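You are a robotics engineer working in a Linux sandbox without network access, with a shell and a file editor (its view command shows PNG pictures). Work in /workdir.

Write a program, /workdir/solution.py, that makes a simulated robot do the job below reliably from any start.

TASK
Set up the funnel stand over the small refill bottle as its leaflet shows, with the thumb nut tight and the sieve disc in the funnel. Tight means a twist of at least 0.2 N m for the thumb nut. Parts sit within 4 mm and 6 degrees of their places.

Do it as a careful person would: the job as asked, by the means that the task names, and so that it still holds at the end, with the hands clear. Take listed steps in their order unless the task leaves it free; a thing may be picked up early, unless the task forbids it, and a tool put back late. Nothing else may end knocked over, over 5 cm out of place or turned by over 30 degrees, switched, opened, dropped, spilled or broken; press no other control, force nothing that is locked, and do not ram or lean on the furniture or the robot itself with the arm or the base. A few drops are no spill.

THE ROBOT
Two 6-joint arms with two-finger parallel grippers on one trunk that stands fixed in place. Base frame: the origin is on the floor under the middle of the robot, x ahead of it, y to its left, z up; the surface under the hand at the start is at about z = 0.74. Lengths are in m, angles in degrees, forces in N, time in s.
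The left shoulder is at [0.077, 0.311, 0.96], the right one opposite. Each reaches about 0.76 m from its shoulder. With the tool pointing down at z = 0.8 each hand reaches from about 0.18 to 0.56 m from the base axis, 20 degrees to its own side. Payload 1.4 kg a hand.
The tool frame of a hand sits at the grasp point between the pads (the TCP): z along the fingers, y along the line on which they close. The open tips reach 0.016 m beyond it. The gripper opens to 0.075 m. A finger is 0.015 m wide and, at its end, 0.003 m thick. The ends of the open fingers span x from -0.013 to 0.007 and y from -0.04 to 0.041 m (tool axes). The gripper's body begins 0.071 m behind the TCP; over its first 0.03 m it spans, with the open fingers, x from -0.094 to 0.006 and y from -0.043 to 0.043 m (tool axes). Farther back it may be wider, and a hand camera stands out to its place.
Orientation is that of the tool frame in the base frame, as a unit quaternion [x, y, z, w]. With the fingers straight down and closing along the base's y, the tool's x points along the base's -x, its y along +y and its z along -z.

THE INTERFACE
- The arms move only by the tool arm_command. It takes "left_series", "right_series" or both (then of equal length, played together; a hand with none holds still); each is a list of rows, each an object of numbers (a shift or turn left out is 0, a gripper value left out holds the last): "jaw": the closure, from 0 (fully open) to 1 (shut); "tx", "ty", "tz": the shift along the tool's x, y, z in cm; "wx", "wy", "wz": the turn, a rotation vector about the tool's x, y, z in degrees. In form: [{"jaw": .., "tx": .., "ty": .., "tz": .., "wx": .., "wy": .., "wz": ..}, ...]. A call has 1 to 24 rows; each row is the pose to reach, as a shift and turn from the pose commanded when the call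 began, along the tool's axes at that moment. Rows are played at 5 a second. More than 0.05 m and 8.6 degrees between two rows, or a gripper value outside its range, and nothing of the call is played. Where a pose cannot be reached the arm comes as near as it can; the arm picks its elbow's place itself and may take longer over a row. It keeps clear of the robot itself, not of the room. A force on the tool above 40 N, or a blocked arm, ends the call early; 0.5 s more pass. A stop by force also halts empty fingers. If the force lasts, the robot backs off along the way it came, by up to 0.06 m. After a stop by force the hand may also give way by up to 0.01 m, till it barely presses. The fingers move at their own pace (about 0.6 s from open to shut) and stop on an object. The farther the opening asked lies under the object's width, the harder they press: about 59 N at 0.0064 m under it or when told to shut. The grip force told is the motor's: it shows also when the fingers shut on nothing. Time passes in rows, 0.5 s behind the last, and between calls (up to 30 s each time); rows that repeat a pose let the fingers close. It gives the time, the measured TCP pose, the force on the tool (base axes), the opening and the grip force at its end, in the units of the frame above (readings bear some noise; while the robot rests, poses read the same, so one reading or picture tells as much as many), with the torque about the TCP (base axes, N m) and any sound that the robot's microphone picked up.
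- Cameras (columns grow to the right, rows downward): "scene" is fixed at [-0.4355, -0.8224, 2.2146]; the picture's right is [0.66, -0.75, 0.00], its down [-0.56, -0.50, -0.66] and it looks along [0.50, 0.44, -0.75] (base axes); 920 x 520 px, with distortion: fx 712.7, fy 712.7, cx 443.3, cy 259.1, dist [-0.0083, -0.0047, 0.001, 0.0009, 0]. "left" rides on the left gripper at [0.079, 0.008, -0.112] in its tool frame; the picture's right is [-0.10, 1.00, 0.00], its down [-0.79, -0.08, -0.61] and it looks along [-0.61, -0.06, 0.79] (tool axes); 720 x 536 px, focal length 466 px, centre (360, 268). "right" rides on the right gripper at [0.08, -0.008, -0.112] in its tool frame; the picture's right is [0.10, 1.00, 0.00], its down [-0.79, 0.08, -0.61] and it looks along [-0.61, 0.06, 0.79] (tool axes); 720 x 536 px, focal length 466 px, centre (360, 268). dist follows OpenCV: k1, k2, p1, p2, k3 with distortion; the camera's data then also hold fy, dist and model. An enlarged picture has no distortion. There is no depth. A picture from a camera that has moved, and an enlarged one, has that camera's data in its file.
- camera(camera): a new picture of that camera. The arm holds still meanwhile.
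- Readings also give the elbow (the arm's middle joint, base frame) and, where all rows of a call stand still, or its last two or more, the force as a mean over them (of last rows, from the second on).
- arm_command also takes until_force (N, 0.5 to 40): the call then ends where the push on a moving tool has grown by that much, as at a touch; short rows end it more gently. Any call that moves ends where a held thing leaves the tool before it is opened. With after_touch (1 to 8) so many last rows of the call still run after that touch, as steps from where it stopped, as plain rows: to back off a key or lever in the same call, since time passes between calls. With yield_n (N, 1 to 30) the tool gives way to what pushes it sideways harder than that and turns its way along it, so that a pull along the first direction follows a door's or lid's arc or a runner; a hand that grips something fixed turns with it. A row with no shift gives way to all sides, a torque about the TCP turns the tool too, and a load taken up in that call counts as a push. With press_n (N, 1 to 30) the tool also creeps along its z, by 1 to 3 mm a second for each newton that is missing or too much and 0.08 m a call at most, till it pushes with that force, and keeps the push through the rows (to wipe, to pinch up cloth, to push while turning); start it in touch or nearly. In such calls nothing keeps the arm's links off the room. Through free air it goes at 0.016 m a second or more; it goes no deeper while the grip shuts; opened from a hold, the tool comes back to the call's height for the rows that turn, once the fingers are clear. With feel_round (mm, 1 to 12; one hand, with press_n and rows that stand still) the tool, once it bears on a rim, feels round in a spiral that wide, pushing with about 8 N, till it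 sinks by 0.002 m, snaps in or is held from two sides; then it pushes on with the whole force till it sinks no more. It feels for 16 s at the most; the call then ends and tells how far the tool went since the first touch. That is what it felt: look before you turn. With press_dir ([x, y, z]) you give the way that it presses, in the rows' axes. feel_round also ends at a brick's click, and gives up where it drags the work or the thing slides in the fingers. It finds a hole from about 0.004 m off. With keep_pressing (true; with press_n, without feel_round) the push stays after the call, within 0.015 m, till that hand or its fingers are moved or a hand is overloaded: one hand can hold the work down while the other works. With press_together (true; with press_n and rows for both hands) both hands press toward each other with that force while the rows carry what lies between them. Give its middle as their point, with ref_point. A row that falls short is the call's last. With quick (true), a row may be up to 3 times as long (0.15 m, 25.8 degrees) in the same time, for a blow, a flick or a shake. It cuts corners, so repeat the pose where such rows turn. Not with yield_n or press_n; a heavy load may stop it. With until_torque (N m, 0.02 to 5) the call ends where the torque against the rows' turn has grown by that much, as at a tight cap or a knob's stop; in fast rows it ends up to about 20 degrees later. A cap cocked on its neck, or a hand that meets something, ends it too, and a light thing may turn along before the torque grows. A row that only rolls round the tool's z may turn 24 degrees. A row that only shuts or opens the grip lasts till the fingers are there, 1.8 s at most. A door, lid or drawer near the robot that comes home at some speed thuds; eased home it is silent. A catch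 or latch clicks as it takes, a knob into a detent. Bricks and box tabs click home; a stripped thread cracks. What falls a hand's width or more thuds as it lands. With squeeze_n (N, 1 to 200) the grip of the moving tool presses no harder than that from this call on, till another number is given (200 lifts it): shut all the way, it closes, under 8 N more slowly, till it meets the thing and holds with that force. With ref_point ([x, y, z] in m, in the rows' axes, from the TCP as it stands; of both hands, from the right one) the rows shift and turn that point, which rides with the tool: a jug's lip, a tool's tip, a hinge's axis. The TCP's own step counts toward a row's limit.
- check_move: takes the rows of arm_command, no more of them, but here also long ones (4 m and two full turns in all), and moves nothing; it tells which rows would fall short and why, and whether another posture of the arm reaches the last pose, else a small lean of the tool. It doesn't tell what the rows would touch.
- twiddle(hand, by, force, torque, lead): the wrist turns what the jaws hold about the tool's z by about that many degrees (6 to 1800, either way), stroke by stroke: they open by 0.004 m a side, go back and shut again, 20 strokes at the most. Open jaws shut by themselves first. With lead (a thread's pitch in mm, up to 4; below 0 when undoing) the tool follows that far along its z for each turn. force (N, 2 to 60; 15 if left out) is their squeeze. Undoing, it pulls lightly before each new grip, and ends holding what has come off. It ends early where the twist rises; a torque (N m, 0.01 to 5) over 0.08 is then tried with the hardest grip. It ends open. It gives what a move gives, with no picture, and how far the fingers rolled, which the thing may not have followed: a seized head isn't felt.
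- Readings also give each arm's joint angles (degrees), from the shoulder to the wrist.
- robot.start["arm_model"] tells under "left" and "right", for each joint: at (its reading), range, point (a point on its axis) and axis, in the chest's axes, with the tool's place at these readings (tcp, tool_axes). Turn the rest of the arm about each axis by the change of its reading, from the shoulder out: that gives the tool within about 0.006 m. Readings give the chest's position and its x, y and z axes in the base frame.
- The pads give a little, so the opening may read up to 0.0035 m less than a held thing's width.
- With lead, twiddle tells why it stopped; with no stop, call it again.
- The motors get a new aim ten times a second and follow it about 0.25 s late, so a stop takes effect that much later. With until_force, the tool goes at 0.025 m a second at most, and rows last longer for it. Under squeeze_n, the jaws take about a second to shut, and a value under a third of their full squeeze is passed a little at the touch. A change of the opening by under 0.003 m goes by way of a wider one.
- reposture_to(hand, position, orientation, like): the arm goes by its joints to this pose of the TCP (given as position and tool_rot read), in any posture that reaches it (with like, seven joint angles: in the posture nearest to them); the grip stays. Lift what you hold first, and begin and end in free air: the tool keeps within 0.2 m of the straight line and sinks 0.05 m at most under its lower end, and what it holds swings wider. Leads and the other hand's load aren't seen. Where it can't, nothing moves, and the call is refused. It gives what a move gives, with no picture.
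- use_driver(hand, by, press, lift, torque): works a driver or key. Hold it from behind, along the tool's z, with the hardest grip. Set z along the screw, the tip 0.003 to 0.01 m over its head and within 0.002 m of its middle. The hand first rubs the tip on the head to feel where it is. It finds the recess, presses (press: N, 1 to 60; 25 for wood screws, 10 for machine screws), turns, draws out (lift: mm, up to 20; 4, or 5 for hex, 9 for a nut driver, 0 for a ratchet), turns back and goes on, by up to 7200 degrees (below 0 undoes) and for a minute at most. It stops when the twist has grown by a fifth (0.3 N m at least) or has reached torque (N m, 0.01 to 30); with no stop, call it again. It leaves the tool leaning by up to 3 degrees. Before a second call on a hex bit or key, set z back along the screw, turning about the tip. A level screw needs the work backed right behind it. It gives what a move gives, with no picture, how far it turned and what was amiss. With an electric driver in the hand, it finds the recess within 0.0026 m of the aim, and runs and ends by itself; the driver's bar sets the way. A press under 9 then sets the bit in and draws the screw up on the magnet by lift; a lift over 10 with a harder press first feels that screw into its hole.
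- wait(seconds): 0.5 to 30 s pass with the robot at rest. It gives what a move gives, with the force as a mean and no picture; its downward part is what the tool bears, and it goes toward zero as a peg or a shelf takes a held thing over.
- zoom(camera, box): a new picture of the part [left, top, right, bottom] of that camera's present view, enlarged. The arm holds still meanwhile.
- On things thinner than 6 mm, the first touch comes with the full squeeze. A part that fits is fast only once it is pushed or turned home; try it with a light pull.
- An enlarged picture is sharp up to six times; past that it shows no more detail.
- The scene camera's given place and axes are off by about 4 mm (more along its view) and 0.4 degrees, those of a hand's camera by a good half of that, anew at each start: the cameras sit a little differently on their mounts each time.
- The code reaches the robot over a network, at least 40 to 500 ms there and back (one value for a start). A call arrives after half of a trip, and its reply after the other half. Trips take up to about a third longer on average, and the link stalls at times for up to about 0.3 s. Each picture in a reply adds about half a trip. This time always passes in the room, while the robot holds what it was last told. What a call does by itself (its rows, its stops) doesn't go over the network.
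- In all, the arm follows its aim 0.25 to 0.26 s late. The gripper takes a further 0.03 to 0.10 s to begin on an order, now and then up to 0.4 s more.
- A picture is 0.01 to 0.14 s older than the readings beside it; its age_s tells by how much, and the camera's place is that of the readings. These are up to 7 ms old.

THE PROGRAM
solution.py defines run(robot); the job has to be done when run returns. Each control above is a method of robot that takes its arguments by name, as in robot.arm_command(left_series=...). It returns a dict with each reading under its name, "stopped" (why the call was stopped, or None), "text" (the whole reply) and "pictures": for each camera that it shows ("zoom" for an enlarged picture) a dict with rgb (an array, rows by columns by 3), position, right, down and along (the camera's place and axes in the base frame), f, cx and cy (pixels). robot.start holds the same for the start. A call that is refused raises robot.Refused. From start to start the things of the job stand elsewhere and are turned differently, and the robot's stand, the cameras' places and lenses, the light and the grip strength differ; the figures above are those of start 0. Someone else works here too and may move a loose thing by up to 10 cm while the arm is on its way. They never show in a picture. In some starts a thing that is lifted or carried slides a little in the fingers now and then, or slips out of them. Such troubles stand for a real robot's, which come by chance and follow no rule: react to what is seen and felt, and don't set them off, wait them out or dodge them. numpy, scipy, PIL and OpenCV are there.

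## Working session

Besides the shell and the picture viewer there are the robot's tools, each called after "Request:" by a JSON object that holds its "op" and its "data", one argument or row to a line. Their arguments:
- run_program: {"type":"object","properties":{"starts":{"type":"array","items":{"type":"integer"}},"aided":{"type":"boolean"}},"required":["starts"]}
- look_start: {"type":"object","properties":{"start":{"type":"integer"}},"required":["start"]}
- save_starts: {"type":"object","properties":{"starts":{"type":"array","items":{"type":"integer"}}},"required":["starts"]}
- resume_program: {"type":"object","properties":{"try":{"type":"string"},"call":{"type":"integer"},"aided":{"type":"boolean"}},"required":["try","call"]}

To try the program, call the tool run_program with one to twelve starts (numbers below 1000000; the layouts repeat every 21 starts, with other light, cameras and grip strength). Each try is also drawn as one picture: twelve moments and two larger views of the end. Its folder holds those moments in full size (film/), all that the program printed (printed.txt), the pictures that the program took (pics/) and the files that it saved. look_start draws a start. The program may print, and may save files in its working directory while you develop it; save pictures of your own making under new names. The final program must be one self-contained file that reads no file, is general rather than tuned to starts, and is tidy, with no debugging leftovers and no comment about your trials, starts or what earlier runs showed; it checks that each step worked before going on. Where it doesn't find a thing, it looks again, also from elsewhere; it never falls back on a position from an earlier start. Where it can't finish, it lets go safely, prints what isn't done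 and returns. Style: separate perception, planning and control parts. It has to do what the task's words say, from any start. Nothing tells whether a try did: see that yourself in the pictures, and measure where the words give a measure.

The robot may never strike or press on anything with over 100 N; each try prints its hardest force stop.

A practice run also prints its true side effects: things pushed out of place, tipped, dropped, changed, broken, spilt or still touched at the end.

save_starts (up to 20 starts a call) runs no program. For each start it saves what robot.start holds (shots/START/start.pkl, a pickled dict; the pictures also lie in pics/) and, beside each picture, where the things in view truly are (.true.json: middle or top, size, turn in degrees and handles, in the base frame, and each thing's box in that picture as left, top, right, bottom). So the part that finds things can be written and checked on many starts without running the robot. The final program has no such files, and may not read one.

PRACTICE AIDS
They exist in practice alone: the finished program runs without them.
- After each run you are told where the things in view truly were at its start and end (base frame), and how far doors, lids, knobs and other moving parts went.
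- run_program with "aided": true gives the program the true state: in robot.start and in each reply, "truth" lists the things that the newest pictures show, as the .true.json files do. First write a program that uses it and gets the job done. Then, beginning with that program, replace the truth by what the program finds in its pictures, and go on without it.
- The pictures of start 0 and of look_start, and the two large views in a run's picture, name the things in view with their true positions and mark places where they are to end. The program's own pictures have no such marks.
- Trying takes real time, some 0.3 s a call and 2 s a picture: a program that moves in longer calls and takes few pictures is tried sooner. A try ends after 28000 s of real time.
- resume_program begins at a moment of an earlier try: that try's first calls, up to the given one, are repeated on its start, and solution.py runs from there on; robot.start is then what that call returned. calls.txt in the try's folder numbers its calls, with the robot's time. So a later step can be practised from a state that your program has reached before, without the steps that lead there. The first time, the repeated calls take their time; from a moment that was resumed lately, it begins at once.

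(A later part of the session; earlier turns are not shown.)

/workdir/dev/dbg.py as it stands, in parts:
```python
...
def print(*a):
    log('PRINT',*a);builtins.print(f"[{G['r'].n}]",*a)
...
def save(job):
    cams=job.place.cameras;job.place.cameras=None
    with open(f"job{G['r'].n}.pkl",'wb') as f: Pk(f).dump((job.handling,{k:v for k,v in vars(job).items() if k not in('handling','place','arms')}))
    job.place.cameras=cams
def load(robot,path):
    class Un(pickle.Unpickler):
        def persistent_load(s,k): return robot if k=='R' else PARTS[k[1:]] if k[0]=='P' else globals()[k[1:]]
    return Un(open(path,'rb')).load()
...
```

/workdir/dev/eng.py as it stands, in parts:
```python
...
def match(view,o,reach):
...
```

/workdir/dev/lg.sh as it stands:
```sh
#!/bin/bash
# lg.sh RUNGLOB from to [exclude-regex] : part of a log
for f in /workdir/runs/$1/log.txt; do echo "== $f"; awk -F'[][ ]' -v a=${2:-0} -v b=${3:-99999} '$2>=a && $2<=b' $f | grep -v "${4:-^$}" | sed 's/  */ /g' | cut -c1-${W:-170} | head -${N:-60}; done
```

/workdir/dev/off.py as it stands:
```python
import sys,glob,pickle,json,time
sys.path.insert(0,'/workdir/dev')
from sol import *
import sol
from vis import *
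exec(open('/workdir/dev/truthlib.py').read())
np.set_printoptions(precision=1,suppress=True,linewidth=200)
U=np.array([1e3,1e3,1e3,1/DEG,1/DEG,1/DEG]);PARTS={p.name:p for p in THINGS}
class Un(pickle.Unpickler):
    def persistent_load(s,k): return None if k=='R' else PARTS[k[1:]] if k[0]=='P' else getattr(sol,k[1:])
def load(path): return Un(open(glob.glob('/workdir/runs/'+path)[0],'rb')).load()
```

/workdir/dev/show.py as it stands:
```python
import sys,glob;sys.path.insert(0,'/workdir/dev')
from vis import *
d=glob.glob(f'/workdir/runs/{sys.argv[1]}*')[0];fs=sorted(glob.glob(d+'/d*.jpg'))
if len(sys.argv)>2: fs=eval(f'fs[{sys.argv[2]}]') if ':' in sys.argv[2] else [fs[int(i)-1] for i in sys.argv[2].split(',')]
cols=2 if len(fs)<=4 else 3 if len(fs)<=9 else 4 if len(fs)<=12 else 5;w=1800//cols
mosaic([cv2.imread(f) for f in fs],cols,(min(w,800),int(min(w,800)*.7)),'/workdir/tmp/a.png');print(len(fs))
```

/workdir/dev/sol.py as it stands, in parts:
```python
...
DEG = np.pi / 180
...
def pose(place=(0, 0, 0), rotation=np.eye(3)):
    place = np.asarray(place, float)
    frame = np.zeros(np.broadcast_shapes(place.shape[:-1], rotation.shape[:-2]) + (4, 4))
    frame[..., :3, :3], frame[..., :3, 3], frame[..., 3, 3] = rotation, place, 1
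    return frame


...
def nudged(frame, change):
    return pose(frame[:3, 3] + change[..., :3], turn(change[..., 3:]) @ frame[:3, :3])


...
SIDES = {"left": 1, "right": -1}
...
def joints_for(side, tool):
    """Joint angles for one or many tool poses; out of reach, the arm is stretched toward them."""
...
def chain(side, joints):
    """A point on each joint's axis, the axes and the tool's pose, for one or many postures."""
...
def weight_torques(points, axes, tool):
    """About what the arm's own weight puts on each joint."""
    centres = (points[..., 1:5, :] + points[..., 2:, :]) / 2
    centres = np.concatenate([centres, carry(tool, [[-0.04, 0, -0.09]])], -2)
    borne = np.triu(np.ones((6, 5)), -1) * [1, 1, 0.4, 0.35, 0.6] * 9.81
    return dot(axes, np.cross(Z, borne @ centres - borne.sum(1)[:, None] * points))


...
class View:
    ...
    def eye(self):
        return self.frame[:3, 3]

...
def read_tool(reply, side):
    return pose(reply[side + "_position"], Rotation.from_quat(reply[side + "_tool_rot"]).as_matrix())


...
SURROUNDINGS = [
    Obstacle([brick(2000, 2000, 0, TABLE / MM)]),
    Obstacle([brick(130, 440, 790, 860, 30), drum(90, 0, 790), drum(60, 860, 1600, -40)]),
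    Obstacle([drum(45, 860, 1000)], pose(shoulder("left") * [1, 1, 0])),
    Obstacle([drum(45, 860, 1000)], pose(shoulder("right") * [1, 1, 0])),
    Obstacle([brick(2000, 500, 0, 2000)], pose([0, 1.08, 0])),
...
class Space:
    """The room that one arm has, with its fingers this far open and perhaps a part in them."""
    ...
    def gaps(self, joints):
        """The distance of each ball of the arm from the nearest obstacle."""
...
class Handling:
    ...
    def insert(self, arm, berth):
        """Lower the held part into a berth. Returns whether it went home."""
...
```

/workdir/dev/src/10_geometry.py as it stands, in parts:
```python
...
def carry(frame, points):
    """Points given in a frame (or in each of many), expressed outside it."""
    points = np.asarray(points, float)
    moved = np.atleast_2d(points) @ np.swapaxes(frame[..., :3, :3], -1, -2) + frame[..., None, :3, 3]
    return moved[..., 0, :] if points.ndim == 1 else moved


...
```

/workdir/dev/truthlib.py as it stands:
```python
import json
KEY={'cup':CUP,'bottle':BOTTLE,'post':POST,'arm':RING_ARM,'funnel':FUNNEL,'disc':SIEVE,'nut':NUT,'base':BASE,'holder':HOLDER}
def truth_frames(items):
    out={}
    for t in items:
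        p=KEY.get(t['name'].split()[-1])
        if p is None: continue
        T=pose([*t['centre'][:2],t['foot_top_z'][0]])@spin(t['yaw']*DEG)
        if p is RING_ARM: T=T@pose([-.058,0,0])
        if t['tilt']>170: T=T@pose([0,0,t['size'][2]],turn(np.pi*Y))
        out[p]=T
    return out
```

View /workdir/runs/031_start6/film.png

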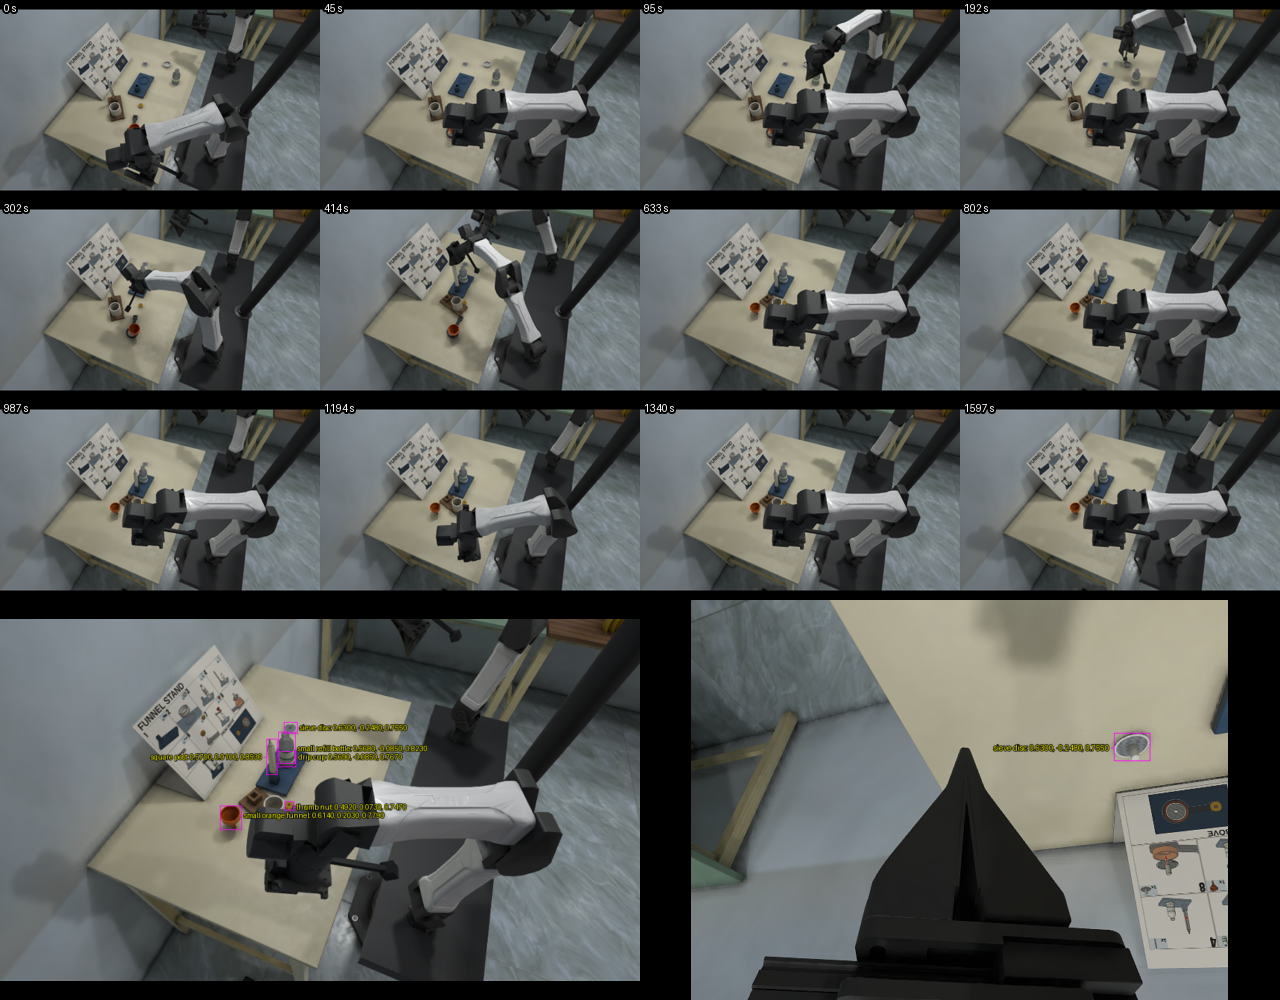

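```bash
cd /workdir; W=200 N=70 dev/lg.sh 031_start6 50 180 "base \|carry" | grep -v "cup\|bottle" | head -50; python3 - <<'E'
import json
L=json.load(open('/workdir/layouts.json'));print(L['6'] if '6' in L else L[6])
E
```

```text
== /workdir/runs/031_start6/log.txt
[50 186s] MOVE cpu 49
[58 201s] grip w 56.8 miss [ 0.1 0. -0.9] shift [ 0.1 0.5 -1.2 0.2 0.2 0.1]
[60 202s] load ['0.61/0.87', '0.61/0.87', '0.61/0.87', '0.41/0.94', '0.36/0.96', '0.27/0.85', '0.28/0.93'] [-0.6 -0.1 -0.1 0.1 -1. -0. ] w 56.8 d3
[64 217s] load ['0.64/0.89', '0.64/0.89', '0.41/0.97', '0.35/0.87', '0.41/0.97', '0.27/0.77', '0.39/0.94'] [ 1.5 -0.2 0.4 0. 0.1 -0. ] w 56.8 d4
[66 217s] right 0.76/0.51 0.64/0.89 [-0.7 -2.6 -0.5 -0.1 -0.3 0. ] d5
[66 217s] left 0.60/0.82 0.69/0.56 [-2.4 -1.7 0.6 -0.6 0.4 0. ] d6
[66 217s] scene 0.64/0.13 0.62/0.38 [-1.9 -2.1 1.1 -1.3 0.1 0. ] d7
[71 225s] descended [ 0. 0.4 0.7 0.1 -0. -0. ] lead [ 0. 0.3 2.1 0.2 -0.1 0. ]
[72 228s] insert True
[78 232s] right 0.78/0.67 0.80/0.91 [-0.4 0.1 0.2 0.1 -0.7 0. ] d8
[78 232s] left 0.60/0.59 0.68/0.89 [-1. 1. -0.6 1. 0.4 0. ] d9
[78 232s] scene 0.74/0.17 0.29/0.29 [ 0.3 -0.1 0.2 -0. -0.3 -0. ] d10
[78 232s] MOVE cpu 53
[89 260s] grip w 45.9 miss [ 0.9 0. -0.3] shift [-0.2 0.4 -0.2 -0.1 0.3 0.1]
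[91 261s] load ['0.65/0.86', '0.65/0.87', '0.64/0.87', '0.30/0.78', '0.31/0.88', '0.19/0.82', '0.23/0.85'] [ 1.9 0.9 5.8 0.5 3.1 -0.2] w 45.8 d13
[96 276s] load ['0.66/0.86', '0.63/0.90', '0.56/0.86', '0.32/0.85', '0.28/0.89', '0.25/0.84', '0.20/0.88'] [-0.2 -0.3 1.2 -0.1 0.5 0. ] w 45.8 d14
[98 276s] right 0.89/0.25 0.66/0.87 [ 0.2 -2.4 -1.5 0. 0.1 0. ] d15
[98 276s] left 0.70/0.70 0.56/0.59 [-2.6 -0.4 1.9 0.7 -3.9 -0. ] d16
[98 276s] scene 0.00/0.00 0.50/0.01 [-4.4 0.9 -0.9 -0.3 -1.6 -0. ] d17
[103 284s] descended [ 1.8 0.6 1.4 -0.1 -0.2 0. ] lead [-0. 0.6 0.3 -0. 0.1 -0.1]
[105 290s] insert True
[111 294s] right 0.83/0.41 0.83/0.94 [-1.1 0.7 2.3 -0. 0.1 0. ] d18
[111 294s] left 0.68/0.37 0.93/0.70 [ 0.7 3.8 2.3 0.2 -0.3 -0. ] d19
[111 294s] scene 0.00/0.00 0.55/0.05 [ 0.1 -0. 0. -0.1 0. -0. ] d20
[111 294s] MOVE cpu 56
[111 294s] TAKE post left 0 lean 52 cost 0.8 -> base
[115 310s] examine post 0.87/0.68 0.90/0.68 ('at', [658.0, 127.0, 754.0], 'tilt', 0, 'd', [-2.0, 1.0, -1.8, -0.1, -0.3, -0.8]) T:[0.67, 0.131, 0.849] y-53.0 t0 d21
[117 312s] examine post 0.87/0.68 0.90/0.67 ('at', [658.0, 127.0, 754.0], 'tilt', 0, 'd', [0.1, 0.1, -0.2, 0.1, 0.0, 0.2]) T:[0.67, 0.131, 0.849] y-53.0 t0 d22
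[123 320s] grip w 15.3 miss [ 0.6 -0. -0. ] shift [ 1. -0.2 2.4 -0.3 -0.2 0.2]
[125 322s] load ['0.75/0.36'] [ 0.2 0.4 -0.3 -0. -1.3 0.2] w 15.3 d23
[126 328s] MOVED arm [0.487, 0.244, 0.746] -> [0.473, 0.239, 0.746] tilt 0 yaw 105.0 87.0
[126 328s] MOVED funnel [0.45, 0.288, 0.791] -> [0.452, 0.293, 0.792] tilt 0 yaw 28.0 11.0
[126 328s] MOVED nut [0.506, 0.101, 0.747] -> [0.492, 0.073, 0.747] tilt 0 yaw 28.0 41.0
[126 328s] MOVED holder [0.639, 0.172, 0.78] -> [0.552, 0.113, 0.786] tilt 4 yaw -54.0 -19.0
[130 336s] load ['0.79/0.37'] [ 0. 0.8 -0.2 0.1 -1. 0.2] w 15.3 d24
[132 336s] left 0.00/0.00 0.80/0.36 [-2.8 0.7 -0. 0.7 -0.5 -0.1] d25
[132 336s] right 0.64/0.24 0.79/0.32 [-1.5 -0.3 -0.3 0.6 1.2 0.5] d26
[132 336s] scene 0.70/0.71 0.83/0.44 [-3.5 1.5 -1.9 -0.5 0.6 0.1] d27
[132 336s] gauge post [-2. -0.7 -1.6 0.3 0.7 0.3] sd 1.1 T:[0.574, 0.009, 0.903] y0.0 t2
[137 342s] load ['0.77/0.36'] [-0. 0.8 -0.1 0.2 -0.7 0.1] w 15.3 d28
[139 342s] left 0.00/0.00 0.64/0.45 [-2.6 0.8 -8.3 0.3 -0. -0.1] d29
[139 342s] right 0.66/0.24 0.80/0.33 [-3.3 0.5 -0.8 1.1 2.8 0.1] d30
[139 342s] scene 0.71/0.71 0.84/0.44 [-4.4 0.3 -0.9 -1.5 2. -0.3] d31
[139 342s] gauge post [-3.9 -0.5 -0.9 0.1 2. -0. ] sd 1.1 T:[0.576, 0.009, 0.903] y0.0 t0
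[144 349s] load ['0.66/0.45', '0.54/0.44', '0.45/0.48', '0.47/0.44', '0.45/0.65', '0.52/0.43', '0.47/0.69'] [ 5.6 1. 3.4 0.2 -1.5 0.2] w 15.3 d32
[146 349s] left 0.00/0.00 0.65/0.47 [-0.7 0.7 -9.2 0.4 1. -0.1] d33
[146 349s] right 0.64/0.24 0.81/0.37 [ 0.1 -0.2 -0.9 1. 2.7 0.4] d34
[146 349s] scene 0.71/0.70 0.85/0.49 [-2.8 3.6 -3.9 -1.1 2.1 0.1] d35
[146 349s] gauge post [-0.5 0.3 -4.5 0.1 1.9 0.4] sd 1.1 T:[0.575, 0.009, 0.903] y0.0 t1
{'cup': {'name': 'drip cup', 'centre': [0.477, -0.298, 0.749], 'size': [0.058, 0.058, 0.018], 'yaw': 65.0, 'tilt': 0, 'foot_top_z': [0.74, 0.758]}, 'bottle': {'name': 'small refill bottle', 'centre': [0.367, -0.161, 0.802], 'size': [0.05, 0.05, 0.125], 'yaw': 109.0, 'tilt': 0, 'foot_top_z': [0.74, 0.865]}, 'post': {'name': 'square post', 'centre': [0.67, 0.131, 0.849], 'size': [0.016, 0.016, 0.19], 'yaw': -53.0, 'tilt': 0, 'foot_top_z': [0.754, 0.944]}, 'arm': {'name': 'ring arm', 'centre': [0.487, 0.244, 0.746], 'size': [0.142, 0.068, 0.012], 'yaw': 105.0, 'tilt': 0, 'foot_top_z': [0.74, 0.752]}, 'funnel': {'name': 'small orange funnel', 'centre': [0.45, 0.288, 0.791], 'size': [0.058, 0.058, 0.079], 'yaw': 28.0, 'tilt': 0, 'foot_top_z': [0.752, 0.831]}, 'disc': {'name': 'sieve disc', 'centre': [0.63, -0.248, 0.755], 'size': [0.05, 0.05, 0.03], 'yaw': -23.0, 'tilt': 0, 'foot_top_z': [0.74, 0.77]}, 'nut': {'name': 'thumb nut', 'centre': [0.506, 0.101, 0.747], 'size': [0.027, 0.027, 0.014], 'yaw': 28.0, 'tilt': 0, 'foot_top_z': [0.74, 0.754]}, 'base': {'name': 'funnel stand base', 'centre': [0.57, -0.05, 0.774], 'size': [0.19, 0.11, 0.068], 'yaw': -90.0, 'tilt': 0, 'foot_top_z': [0.74, 0.808]}, 'holder': {'name': 'funnel holder', 'centre': [0.64, 0.171, 0.78], 'size': [0.17, 0.08, 0.08], 'yaw': -53.0, 'tilt': 0, 'foot_top_z': [0.74, 0.82]},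 'leaflet': {'name': 'funnel stand leaflet', 'centre': [0.845, -0.056, 0.873], 'size': [0.42, 0.193, 0.265], 'yaw': -90.0, 'tilt': 0, 'foot_top_z': [0.74, 1.005]}}
```

```bash
cd /workdir; awk '$1>=118 && $1<=128' runs/031_start6/raw.txt | cut -c1-270;  python3 dev/show.py 031_start6 22,23,26,27
```

```text
118 left 2 {'tx': 0.09, 'ty': -0.15, 'tz': 1.94, 'wx': -0.12, 'wy': -0.12, 'wz': -0.16} {} [0.6575, 0.1434, 0.903] [7.7, 51.4, 0.0, 61.7, 20.0, 55.7, -30.9] [-3.7, 0.8, 0.0] [0.04, 0.04, -0.04] ["left joints allow a turn about the tool's z of: [80.0, -150.0]"]
119 left 3 {'tx': 0.13, 'ty': -0.25, 'tz': 1.97, 'wx': 0.26, 'wy': 0.35, 'wz': -0.14} {} [0.6682, 0.1285, 0.8936] [9.2, 55.4, 0.0, 56.6, 20.4, 56.9, -30.1] [-6.6, 1.6, -1.5] [-0.05, -0.06, -0.05] ["left joints allow a turn about the tool's z of: [80.0, -150.0]"]
120 left 1 {'tx': -0.29, 'ty': 0.15, 'tz': -0.38, 'wx': -0.26, 'wy': -0.62, 'wz': 0.09} {} [0.6665, 0.1303, 0.8902] [9.0, 55.3, 0.0, 57.4, 20.2, 56.9, -30.2] [-2.7, -0.7, -0.3] [0.05, -0.06, 0.01] ["left joints allow a turn about the tool's z of: [90.0, -150.0]"]
121 left 1 {'tx': -0.1, 'ty': -0.05, 'tz': 0.16, 'wx': 0.1, 'wy': 0.05, 'wz': 0.03} {} [0.6664, 0.1286, 0.8905] [9.2, 55.2, 0.0, 57.4, 20.1, 56.9, -30.2] [4.4, -0.3, 0.5] [-0.02, 0.03, -0.05] ["left joints allow a turn about the tool's z of: [90.0, -150.0]"]
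122 left 1 {'tx': -0.13, 'ty': 0.2, 'tz': -0.17, 'wx': -0.19, 'wy': -0.21, 'wz': -0.06} {} [0.6672, 0.1297, 0.8919] [9.1, 55.2, 0.0, 57.2, 20.1, 56.9, -30.1] [-0.2, -0.6, -0.1] [0.05, 0.02, 0.02] ["left joints allow a turn about the tool's z of: [90.0, -150.0]"]
123 left 3 {'tx': 0.0, 'ty': 0.0, 'tz': 0.0, 'wx': -0.0, 'wy': 0.0, 'wz': -0.0} {'squeeze_n': 200} [0.6681, 0.1295, 0.8944] [9.0, 55.1, 0.0, 57.2, 20.0, 56.8, -30.0] [3.8, -1.3, -0.4] [0.04, 0.06, -0.02] ["left joints allow a turn about the tool's z of: [90.0, -150.0]"]
124 left 4 {'tx': -4.22, 'ty': 0.2, 'tz': -2.84, 'wx': -0.2, 'wy': -0.46, 'wz': 0.19} {} [0.6667, 0.1307, 0.9359] [9.0, 53.9, 0.0, 49.6, 29.1, 57.0, -29.8] [-4.4, 0.7, -3.0] [-0.03, -0.16, 0.01] ["left joints allow a turn about the tool's z of: [90.0, -150.0]"]
126 left 24 {'tx': -5.59, 'ty': -15.72, 'tz': 1.53, 'wx': -40.66, 'wy': -0.19, 'wz': -35.46} {} [0.5693, 0.0005, 0.9849] [36.6, 37.7, 0.0, 68.3, 22.7, 118.8, 26.1] [3.1, -0.5, 2.9] [0.11, 0.26, -0.06] ["left joints allow a turn about the tool's z of: [140.0, -90.0]"]
127 left 1 {'tx': 1.35, 'ty': 0.02, 'tz': 0.87, 'wx': -0.19, 'wy': 1.44, 'wz': 0.55} {} [0.5717, 0.0001, 0.9838] [36.5, 37.8, 0.0, 68.9, 21.3, 118.7, 25.5] [2.0, -1.5, 5.8] [0.22, 0.34, -0.04] ["left joints allow a turn about the tool's z of: [140.0, -90.0]"]
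128 left 1 {'tx': 0.58, 'ty': -0.07, 'tz': 0.16, 'wx': -0.25, 'wy': 1.11, 'wz': 0.18} {} [0.5718, -0.0006, 0.9834] [36.6, 38.2, 0.0, 68.2, 21.9, 119.0, 26.0] [3.0, -1.8, 6.5] [0.26, 0.22, 0.05] ["left joints allow a turn about the tool's z of: [150.0, -90.0]"]
4
```

View /workdir/tmp/a.png

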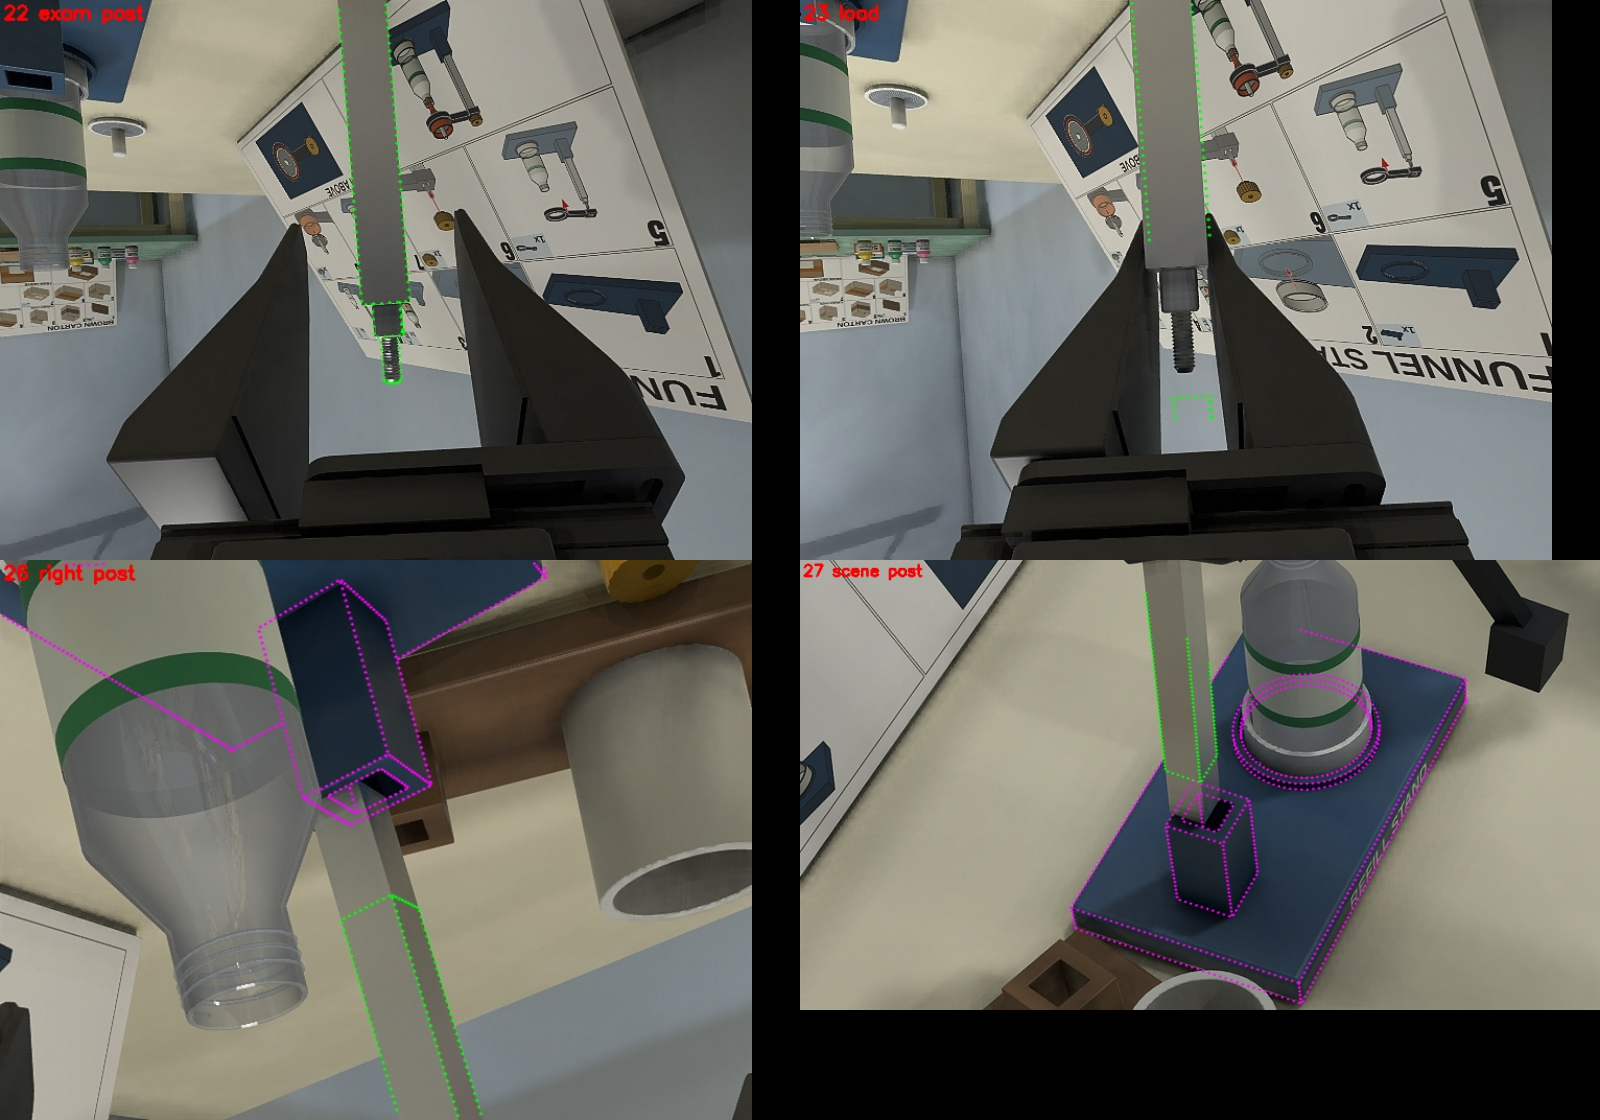

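```bash
cd /workdir; cat > tmp/fr.py <<'E'
import sys,re,ast,pickle
sys.path.insert(0,'dev')
from sol import *
np.set_printoptions(precision=2,suppress=True,linewidth=200)
ALL=[]
for s in (3,4,6,8,10,11,13,14,15,17):
    st=pickle.load(open(f'shots/{s}/start.pkl','rb'))
    cmd={sd:read_tool(st,sd) for sd in SIDES};prevq={}
    for l in open(f'runs/031_start{s}/raw.txt'):
        m=re.match(r"(\d+) (\w+) (\d+) (\{.*?\}) (\{.*?\}) (\[.*?\]) (\[.*?\]) (\[.*?\]) (\[.*?\]) (.*)",l)
        n=int(m[1]);side=m[2];row=ast.literal_eval(m[4]);p=np.array(ast.literal_eval(m[6]));j=np.array(ast.literal_eval(m[7]))
        q=np.array([j[0],j[1],j[3],j[4],90-j[5],j[6]])*DEG
        T=chain(side,q)[2];T[:3,3]=p;q=joints_for(side,T)
        c0=joints_for(side,cmd[side])
        if 'now the measured' in l or 'out of reach' in l: cmd[side]=T;continue
        cmd[side]=cmd[side]@nudged(pose(),np.r_[[row[k]/100 for k in('tx','ty','tz')],[row[k]*DEG for k in('wx','wy','wz')]])
        c=joints_for(side,cmd[side])
        ALL.append((s,SIDES[side],n,int(m[3]),*((c-c0)/DEG),*((c-q)/DEG),*weight_torques(*chain(side,q)),*q/DEG,*(cmd[side][:3,3]-p)*1e3))
A=np.array(ALL);np.save('tmp/fr.npy',A)
for j in range(6):
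    ok=(A[:,3]>=2)&(A[:,3]<=5)&(abs(A[:,4+j])>1.0)&(abs(A[:,10+j])<3)
    B=A[ok];sg=np.sign(B[:,4+j]);t=B[:,16+j];grp=np.unique(B[:,0]*10+B[:,1],return_inverse=True)[1]
    Gm=np.eye(grp.max()+1)[grp]
    F=np.c_[sg,sg*abs(t),Gm,Gm*t[:,None]];w=np.linalg.lstsq(F,B[:,10+j],rcond=1e-6)[0];r=B[:,10+j]-F@w
    print(j,len(B),'f0,f1',w[:2],'tau range',np.percentile(abs(t),[5,50,95]),'rms',r.std().round(2))
    F=np.c_[Gm*sg[:,None],Gm,Gm*t[:,None]];w=np.linalg.lstsq(F,B[:,10+j],rcond=1e-6)[0];print('   per arm',w[:Gm.shape[1]])
E
python3 tmp/fr.py
```

```text
0 213 f0,f1 [0.06 0.  ] tau range [0. 0. 0.] rms 0.65
   per arm [ 0.17 -0.94  0.16 -0.9   0.16 -0.51  0.18 -1.27  0.03 -0.84  0.19 -0.12  0.01 -0.82  0.2  -1.17  0.17  0.7   0.11  0.43]
1 393 f0,f1 [0.11 0.03] tau range [ 3.32  8.69 11.52] rms 0.56
   per arm [ 0.34  0.36  0.39 -0.15  0.28  0.19  0.36  0.6   0.33 -0.9   0.37  0.45  0.78  0.48  0.88  0.38  0.27]
2 361 f0,f1 [-0.13  0.08] tau range [3.21 4.78 5.34] rms 0.56
   per arm [ 0.41  0.26  0.35 -0.37  0.26  0.24  0.21  0.01  0.18 -0.01  0.11  0.09  0.51  0.19 -0.62  0.28 -0.48]
3 393 f0,f1 [0.19 0.13] tau range [0.01 0.38 0.92] rms 0.63
   per arm [ 0.34  0.28  0.27 -0.01  0.32  0.23  0.35 -0.33  0.26  0.32  0.4   0.3   0.38 -0.43  0.43 -0.05  0.24 -0.57]
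4 103 f0,f1 [0.47 0.55] tau range [0.   0.12 0.26] rms 0.29
   per arm [ 0.61  0.49  0.27 -1.08  0.21  1.15  0.48  1.07  0.61  0.39  0.47 -0.03  0.04  0.77  0.24  0.42]
5 210 f0,f1 [  0.45 -34.01] tau range [0. 0. 0.] rms 0.64
   per arm [ 0.42  0.58  0.21  0.21 -0.39  0.4   0.72  0.38  0.46  0.27  0.37  0.98  0.18]
```

```bash
cd /workdir; grep -h "out of reach" runs/031_start*/raw.txt | cut -c1-620; awk '$1>=20 && $1<=25' runs/031_start14/raw.txt | cut -c1-220;  W=200 N=40 dev/lg.sh 031_start11 198 250 "base \|carry\|  find"
```

```text
23 right 13 {'tx': 6.59, 'ty': -5.23, 'tz': 3.51, 'wx': -8.12, 'wy': 2.84, 'wz': -50.13} {} [0.1024, -0.174, 0.9317] [99.4, -55.5, 0.0, 148.7, 64.3, 124.0, 57.4] [-0.3, 0.5, 1.4] [-0.04, 0.0, -0.03] ["right hand out of reach, approached as far as the arm can: row 12 (row 12: the arm would meet the robot's body; short by 0.007 m and 5.0 degrees)", "right joints allow a turn about the tool's z of: [10.0, 0.0]"]
24 right 24 {'tx': -9.59, 'ty': -6.67, 'tz': -4.15, 'wx': 17.44, 'wy': 8.57, 'wz': 18.82} {} [0.1024, -0.174, 0.9317] [99.4, -55.5, 0.0, 148.7, 64.3, 124.0, 57.4] [0.5, 0.5, 0.8] [-0.03, -0.04, 0.02] ["right hand out of reach, approached as far as the arm can: row 1 (row 1: the arm would meet the robot's body; short by 0.009 m and 1.0 degrees)", "right joints allow a turn about the tool's z of: [10.0, 0.0]"]
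24 right 21 {'tx': 10.59, 'ty': -1.13, 'tz': 2.22, 'wx': -12.81, 'wy': -7.51, 'wz': -21.17} {} [0.1109, -0.1724, 0.9409] [93.0, -52.4, 0.0, 145.7, 63.9, 121.6, 52.3] [0.0, 1.3, 1.2] [-0.01, 0.01, -0.01] ["right hand out of reach, approached as far as the arm can: row 17 (row 17: the arm would meet the robot's body; short by 0.007 m and 2.0 degrees)", "right joints allow a turn about the tool's z of: [30.0, 0.0]"]
21 right 24 {'tx': 10.15, 'ty': -16.82, 'tz': -8.05, 'wx': -1.31, 'wy': 1.22, 'wz': -42.68} {} [0.2596, -0.1892, 1.0691] [25.6, -37.8, 0.0, 117.6, 68.2, 99.8, 104.6] [1.5, -1.7, -1.9] [0.11, -0.08, 0.06] ["right joints a
22 right 24 {'tx': 4.77, 'ty': -13.26, 'tz': -1.08, 'wx': -11.47, 'wy': 8.76, 'wz': -64.39} {} [0.1375, -0.1601, 1.0064] [76.8, -52.2, 0.0, 133.0, 70.6, 119.3, 82.6] [2.7, -1.9, 0.9] [-0.04, 0.1, 0.03] ["right joints all
23 right 13 {'tx': 6.59, 'ty': -5.23, 'tz': 3.51, 'wx': -8.12, 'wy': 2.84, 'wz': -50.13} {} [0.1024, -0.174, 0.9317] [99.4, -55.5, 0.0, 148.7, 64.3, 124.0, 57.4] [-0.3, 0.5, 1.4] [-0.04, 0.0, -0.03] ["right hand out of r
24 right 24 {'tx': -9.59, 'ty': -6.67, 'tz': -4.15, 'wx': 17.44, 'wy': 8.57, 'wz': 18.82} {} [0.1024, -0.174, 0.9317] [99.4, -55.5, 0.0, 148.7, 64.3, 124.0, 57.4] [0.5, 0.5, 0.8] [-0.03, -0.04, 0.02] ["right hand out of 
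25 right 24 {'tx': -9.59, 'ty': -6.67, 'tz': -4.15, 'wx': 17.44, 'wy': 8.57, 'wz': 18.82} {} [0.181, -0.2043, 1.0201] [50.8, -40.2, 0.0, 122.8, 73.0, 110.2, 35.4] [-2.0, 0.2, -1.6] [-0.05, 0.0, -0.06] ["right joints allo
== /workdir/runs/031_start11/log.txt
[199 416s] examine thumb nut 0.90/1.00 0.91/1.00 ('at', [336.0, -264.0, 741.0], 'tilt', 0, 'd', [0.8, -0.8, 0.2, -0.0, -0.0, 0.0]) T:[0.326, -0.26, 0.747] y41.0 t0 d42
[202 420s] grip w 25.8 miss [-0.1 0.6 0.4] shift [-0.5 0. -0. -0. 0.2 0.1]
[204 421s] load ['0.27/0.99', '0.25/1.00', '0.27/1.00', '0.31/0.90', '0.22/0.95', '0.39/1.00', '0.25/1.00'] [0. 0. 0. 0. 0. 0.] w 26.7 d43
[205 422s] TEXT ['stopped in row 1 (right hand): the held thing left the tool; the commanded pose is now the measured one']
[205 422s] PRINT Setback: the thumb nut is no longer in the fingers.
[205 422s] MOVE cpu 68
[216 461s] examine thumb nut 0.73/1.00 0.72/1.00 ('at', [350.0, -258.0, 740.0], 'tilt', 0, 'd', [3.6, 0.9, -0.2, 0.0, 0.0, 0.0]) T:[0.339, -0.256, 0.747] y18.0 t0 d44
[216 461s] MOVE cpu 70
[216 461s] TAKE thumb nut right 0 lean 30 cost 0.1 -> post
[219 470s] examine thumb nut 0.89/1.00 0.90/1.00 ('at', [348.0, -259.0, 741.0], 'tilt', 0, 'd', [-1.7, -0.9, 0.8, -0.0, -0.0, -0.0]) T:[0.339, -0.256, 0.747] y18.0 t0 d45
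[221 471s] examine thumb nut 0.92/1.00 0.93/1.00 ('at', [348.0, -260.0, 741.0], 'tilt', 0, 'd', [-0.0, -1.2, 0.4, -0.0, -0.0, 0.0]) T:[0.339, -0.256, 0.747] y18.0 t0 d46
[224 474s] grip w 25.3 miss [-0.3 -0.3 0.6] shift [-0.1 -0.3 -0.4 0.2 0.1 0.4]
[226 476s] load ['0.93/0.76'] [ 0. 0.3 -0.8 0.1 -0.4 -0. ] w 25.3 d47
[231 490s] load ['0.93/0.73'] [-0.9 -0.3 -0.4 -0.1 -0.2 0. ] w 25.3 d48
[233 490s] right 0.65/0.26 0.93/0.73 [-0.1 -1.6 -2.5 -0.1 -0. -0. ] d49
[233 490s] left 0.64/0.23 0.77/0.41 [ 0.3 0.2 -3. -0.1 1. -0. ] d50
[233 490s] scene 0.00/0.00 0.00/0.00 [ 0. -0. -0. -0. -0. -0.] d51
[233 490s] gauge thumb nut [ 0.1 -1.2 -2.5 -0.1 0.3 0. ] sd 1.7 T:[0.472, -0.043, 0.97] y107.0 t1
[238 495s] descended [-0.5 -1. -1. -0.1 0.2 0. ] lead [ 0.5 2.1 4.2 0.6 -0.5 0.4]
[243 516s] insert False
[249 522s] load ['0.93/0.73'] [-0.6 0.9 -1.4 0.2 -0.2 -0.1] w 25.3 d52
```

```bash
cd /workdir; cat > tmp/t2.py <<'E'
import sys;sys.path.insert(0,'dev')
from off import *
h,j=load('031_start14/job0.pkl')
for jj,p in (([99.4, -55.5, 0.0, 148.7, 64.3, 124.0, 57.4],[0.1024, -0.174, 0.9317]),([93.0, -52.4, 0.0, 145.7, 63.9, 121.6, 52.3],[0.1109, -0.1724, 0.9409])):
  for s4,s5 in ((-1,1),(1,1),(1,-1),(-1,-1)):
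    q=np.array([jj[0],jj[1],jj[3],jj[4],s4*(jj[5]-90),s5*jj[6]])*DEG
    T=chain('right',q)[2]
    if norm(T[:3,3]-p)<.005:
      print(s4,s5);sp=Space(h.rig,'right',SURROUNDINGS,0)
      for o in SURROUNDINGS:
        sp.obstacles=[o];g=sp.gaps(q);print(round(g.min()*1e3),g.argmin(),len(g),(sp.centres[min(g.argmin(),len(sp.centres)-1)]*1e3))
      print(carry(T,[[.086,0,-.124],[-.09,0,-.075],[0,0,0]])*1e3, chain('right',q)[0]*1e3)
E
python3 tmp/t2.py
```

```text
-1 1
175 3 104 [ 7. -3. 16.]
55 3 104 [ 7. -3. 16.]
382 94 104 [  15.    0. -125.]
15 84 104 [ -8. -36. -75.]
691 94 104 [  15.    0. -125.]
220 102 104 [  15.    0. -125.]
[[ -14.5 -260.8  971.6]
 [ 122.1 -165.8 1047. ]
 [ 102.2 -173.9  931.8]] [[  60.  -300.   960. ]
 [  56.7 -280.3  960. ]
 [  92.3 -494.9 1109.5]
 [  51.8 -250.3 1155.8]
 [  47.1 -222.4 1087.4]
 [  47.1 -222.4 1087.4]]
-1 1
184 3 104 [ 7. -3. 16.]
64 3 104 [ 7. -3. 16.]
374 94 104 [  15.    0. -125.]
16 91 104 [  86.    0. -124.]
680 94 104 [  15.    0. -125.]
226 102 104 [  15.    0. -125.]
[[  -7.9 -254.4  984.9]
 [ 131.6 -159.9 1055.4]
 [ 110.9 -172.5  940.8]] [[  60.  -300.   960. ]
 [  59.  -280.   960. ]
 [  69.9 -488.9 1121.1]
 [  56.9 -241.2 1166.9]
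 [  55.4 -212.6 1098.6]
 [  55.4 -212.6 1098.6]]
```

```bash
cd /workdir; for s in 4 8 10 11 13 14; do echo == $s; grep -E "run_down|tighten" runs/031_start$s/log.txt | sed 's/  */ /g' | awk '{print}' | tail -7 | sed -E 's/\[([0-9]+) [0-9]+s\]/\1/; s/w [0-9.]+ N//; s/A \[[^]]*\]/A/' | cut -c1-110; done; W=200 N=40 dev/lg.sh 031_start11 236 262 "base \|  find"
```

```text
== 4
366 run_down False 100 h 1.9 [ 1.2 -1.8 2.1] M 0.12  0.941 -38.0 A -135.0 4 P 135.0
371 run_down False 100 h 1.6 [ 1.3 -1.2 2.4] M 0.11  0.94 -136.0 A -136.0 2 P 134.0
376 run_down False 100 h 1.3 [ 1.3 -1.9 1.4] M 0.14  0.94 125.0 A -136.0 2 P 134.0
381 run_down False 100 h 1.0 [ 1.9 -1.5 -1.4] M 0.12  0.94 25.0 A -140.0 0 P 134.0
386 run_down True 49 h 0.9 [2.9 0.9 1.1] M -0.05  0.94 -24.0 A -134.0 0 P 136.0
390 tighten True 16 h 0.9 [2.8 0.5 1.7] M 0.54  0.94 -39.0 A -136.0 0 P 133.0
400 tighten True 11 h 0.9 [0.3 0.9 0. ] M 0.53  0.94 -44.0 A -136.0 0 P 133.0
== 8
348 run_down False 110 h 1.2 [1.4 1.4 0.6] M 0.07  0.941 -123.0 A -91.0 4 P -91.0
353 run_down False 110 h 0.9 [2.2 0.8 1.4] M 0.06  0.94 128.0 A -91.0 3 P -91.0
358 run_down False 110 h 0.5 [1.1 1.1 0.2] M 0.07  0.94 19.0 A -91.0 2 P -91.0
363 run_down False 109 h 0.2 [1.5 1.2 1.3] M 0.11  0.94 -90.0 A -91.0 0 P -90.0
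368 run_down True 41 h 0.1 [-0.1 2. -0.7] M 0.04  0.94 -131.0 A -91.0 0 P -90.0
371 tighten True 12 h 0.1 [-0.1 1.9 -0.8] M 0.59  0.94 -142.0 A -93.0 0 P -92.0
376 tighten True 3 h 0.1 [0.1 1.7 1.5] M 0.59  0.94 -144.0 A -93.0 0 P -92.0
== 10
332 run_down False 120 h 2.2 [0.7 0.8 2.4] M 0.10  0.941 11.0 A -91.0 4 P -91.0
338 run_down False 120 h 1.8 [0.7 0.8 0.9] M 0.11  0.941 -109.0 A -92.0 3 P -91.0
343 run_down False 120 h 1.5 [1.1 1. 2.5] M 0.14  0.94 132.0 A -91.0 2 P -91.0
349 run_down False 120 h 1.2 [1.2 1. 0.4] M 0.12  0.94 12.0 A -92.0 1 P -90.0
354 run_down True 84 h 0.9 [0.7 1. 2.4] M 0.07  0.94 -72.0 A -92.0 0 P -90.0
358 tighten True 15 h 0.9 [0.4 1.1 1.8] M 0.51  0.94 -87.0 A -93.0 0 P -92.0
364 tighten True 7 h 0.9 [0.1 0.8 0.8] M 0.57  0.94 -92.0 A -93.0 0 P -92.0
== 11
348 run_down False 120 h 2.2 [0.6 2.7 0.1] M 0.12  0.941 173.0 A -91.0 4 P -91.0
353 run_down False 120 h 1.8 [1.5 1.7 1.1] M 0.07  0.941 53.0 A -91.0 3 P -91.0
359 run_down False 120 h 1.5 [1.1 1.5 0.3] M 0.09  0.94 -67.0 A -92.0 2 P -91.0
365 run_down False 120 h 1.2 [ 0.5 1.8 -0.3] M 0.08  0.94 174.0 A -91.0 1 P -91.0
370 run_down True 90 h 0.9 [1.5 2.2 0.8] M 0.00  0.94 84.0 A -91.0 0 P -91.0
374 tighten True 18 h 0.9 [1.2 2.2 0.6] M 0.60  0.94 66.0 A -93.0 0 P -92.0
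384 tighten True 16 h 0.9 [ 0.8 3. -0.1] M 0.54  0.94 61.0 A -93.0 0 P -92.0
== 13
373 run_down False 100 h 1.9 [-1.7 3.3 1.6] M 0.11  0.941 -121.0 A -136.0 3 P -135.0
378 run_down False 99 h 1.6 [-1.1 1.6 0.8] M 0.11  0.94 140.0 A -136.0 2 P -136.0
385 run_down False 100 h 1.3 [-1. 2.4 2. ] M 0.08  0.94 41.0 A -136.0 1 P -136.0
390 run_down False 99 h 1.1 [-1.5 2.6 1.7] M 0.11  0.94 -58.0 A -136.0 0 P -136.0
396 run_down True 47 h 0.9 [-0.4 2.4 0.2] M -0.03  0.94 -105.0 A -133.0 0 P -135.0
400 tighten True 16 h 0.9 [-1.1 3.2 -0.4] M 0.65  0.94 -121.0 A -136.0 0 P -137.0
406 tighten True 3 h 0.9 [-0.2 2.4 2.2] M 0.66  0.94 -123.0 A -136.0 0 P -137.0
== 14
349 run_down False 110 h 1.6 [ 1.8 -0.5 1.5] M 0.05  0.941 -150.0 A -91.0 4 P -91.0
354 run_down False 109 h 1.3 [1.5 0.1 1.2] M 0.07  0.94 101.0 A -91.0 3 P -91.0
360 run_down False 110 h 1.0 [ 1.7 1. -0.3] M 0.06  0.94 -9.0 A -95.0 0 P -91.0
365 run_down False 110 h 0.6 [1.7 1.1 0.8] M 0.11  0.94 -117.0 A -93.0 0 P -91.0
371 run_down True 54 h 0.5 [0.2 2.4 0.3] M 0.05  0.94 -171.0 A -90.0 0 P -90.0
375 tighten True 16 h 0.5 [0.3 1.9 0.1] M 0.51  0.94 173.0 A -92.0 0 P -92.0
382 tighten True 12 h 0.5 [-1.9 2.8 0.5] M 0.58  0.94 169.0 A -92.0 0 P -92.0
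== /workdir/runs/031_start11/log.txt
[238 495s] descended [-0.5 -1. -1. -0.1 0.2 0. ] lead [ 0.5 2.1 4.2 0.6 -0.5 0.4]
[239 498s] carry 10 [ 3.3 1.1 17. 0.1 -1.4 -0. ] M 0.02 w 25.3 
[240 502s] carry 20 [ 0.8 1.6 16.9 0. -0.4 -0. ] M 0.04 w 25.3 
[241 507s] carry 20 [ 1.3 1.7 17.1 0.1 -0.3 -0. ] M 0.05 w 25.3 
[242 512s] carry 20 [ 0.4 2.9 17.4 -0.2 -0.6 -0. ] M 0.07 w 25.3 
[243 516s] carry 20 [ 0.6 1.3 17.2 0.2 -0.4 -0. ] M -0.01 w 25.3 
[243 516s] insert False
[249 522s] load ['0.93/0.73'] [-0.6 0.9 -1.4 0.2 -0.2 -0.1] w 25.3 d52
[251 522s] right 0.66/0.24 0.94/0.73 [-0.6 1.1 -2.1 0.2 -0.1 0. ] d53
[251 522s] left 0.67/0.23 0.75/0.46 [-0.5 0.7 -4. 0.2 0.6 -0. ] d54
[251 522s] scene 0.75/0.35 0.40/0.50 [-0.5 6.2 -6.5 -0.5 0.1 0. ] d55
[251 522s] gauge thumb nut [-0.5 1. -2.9 0.2 0.2 -0. ] sd 1.7 T:[0.469, -0.039, 0.975] y107.0 t0
[256 526s] descended [ 0.3 1.4 0.1 -0.1 -0.1 0. ] lead [ 1.8 -0.4 3.3 0.4 -0.4 -0. ]
[257 529s] carry 10 [ 0.3 -0.9 10.1 0.1 -0.1 0. ] M 0.01 w 25.3 
[258 531s] carry 10 [ 0.5 -1.3 8.9 0.1 0. -0. ] M -0.02 w 25.3 
[258 531s] insert True
[259 536s] screw 60 -60
[260 540s] run_down False 60 h 6.8 [1.9 0.3 7.1] M 0.12 w 25.3 N 0.946 47.0 A [0.471, -0.098, 0.923] -90.0 4 P -90.0
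```

```bash
cd /workdir; grep -c "sd inf" runs/03[01]_*/log.txt | grep -v ":0"; grep -B4 "sd inf" runs/03[01]_*/log.txt | sed 's/  */ /g' | cut -c1-170 | head -20; grep -h "insert False" -B0 runs/031_*/log.txt | wc -l; for f in runs/031_*/log.txt; do awk -v f=$f '/TAKE/{t=$4" "$5} /insert False/{print f,$1,t}' $f; done
```

```text
runs/031_start15/log.txt:1
runs/031_start15/log.txt-[461 942s] load ['0.77/0.85'] [ 0.9 1.8 -0.6 0. 1.8 -0.1] w 56.8 d67
runs/031_start15/log.txt-[463 942s] left 0.00/0.00 0.77/0.85 [-0.9 0.4 -0. 0.2 0.5 -0. ] d68
runs/031_start15/log.txt-[463 942s] right 0.47/0.92 0.89/0.40 [11.5 -0.2 0.9 -0.5 -1.4 0. ] d69
runs/031_start15/log.txt-[463 942s] scene 0.00/0.00 0.00/0.00 [0. 0. 0. 0. 0. 0.] d70
runs/031_start15/log.txt:[463 942s] gauge funnel [0. 0. 0. 0. 0. 0.] sd inf T:[0.523, -0.084, 0.993] y-113.0 t0
15
runs/031_start11/log.txt [243 thumb nut
runs/031_start13/log.txt [205 ring arm
runs/031_start16/log.txt [91 drip cup
runs/031_start16/log.txt [142 bottle left
runs/031_start16/log.txt [160 bottle left
runs/031_start16/log.txt [178 bottle left
runs/031_start17/log.txt [407 funnel left
runs/031_start6/log.txt [159 post left
```

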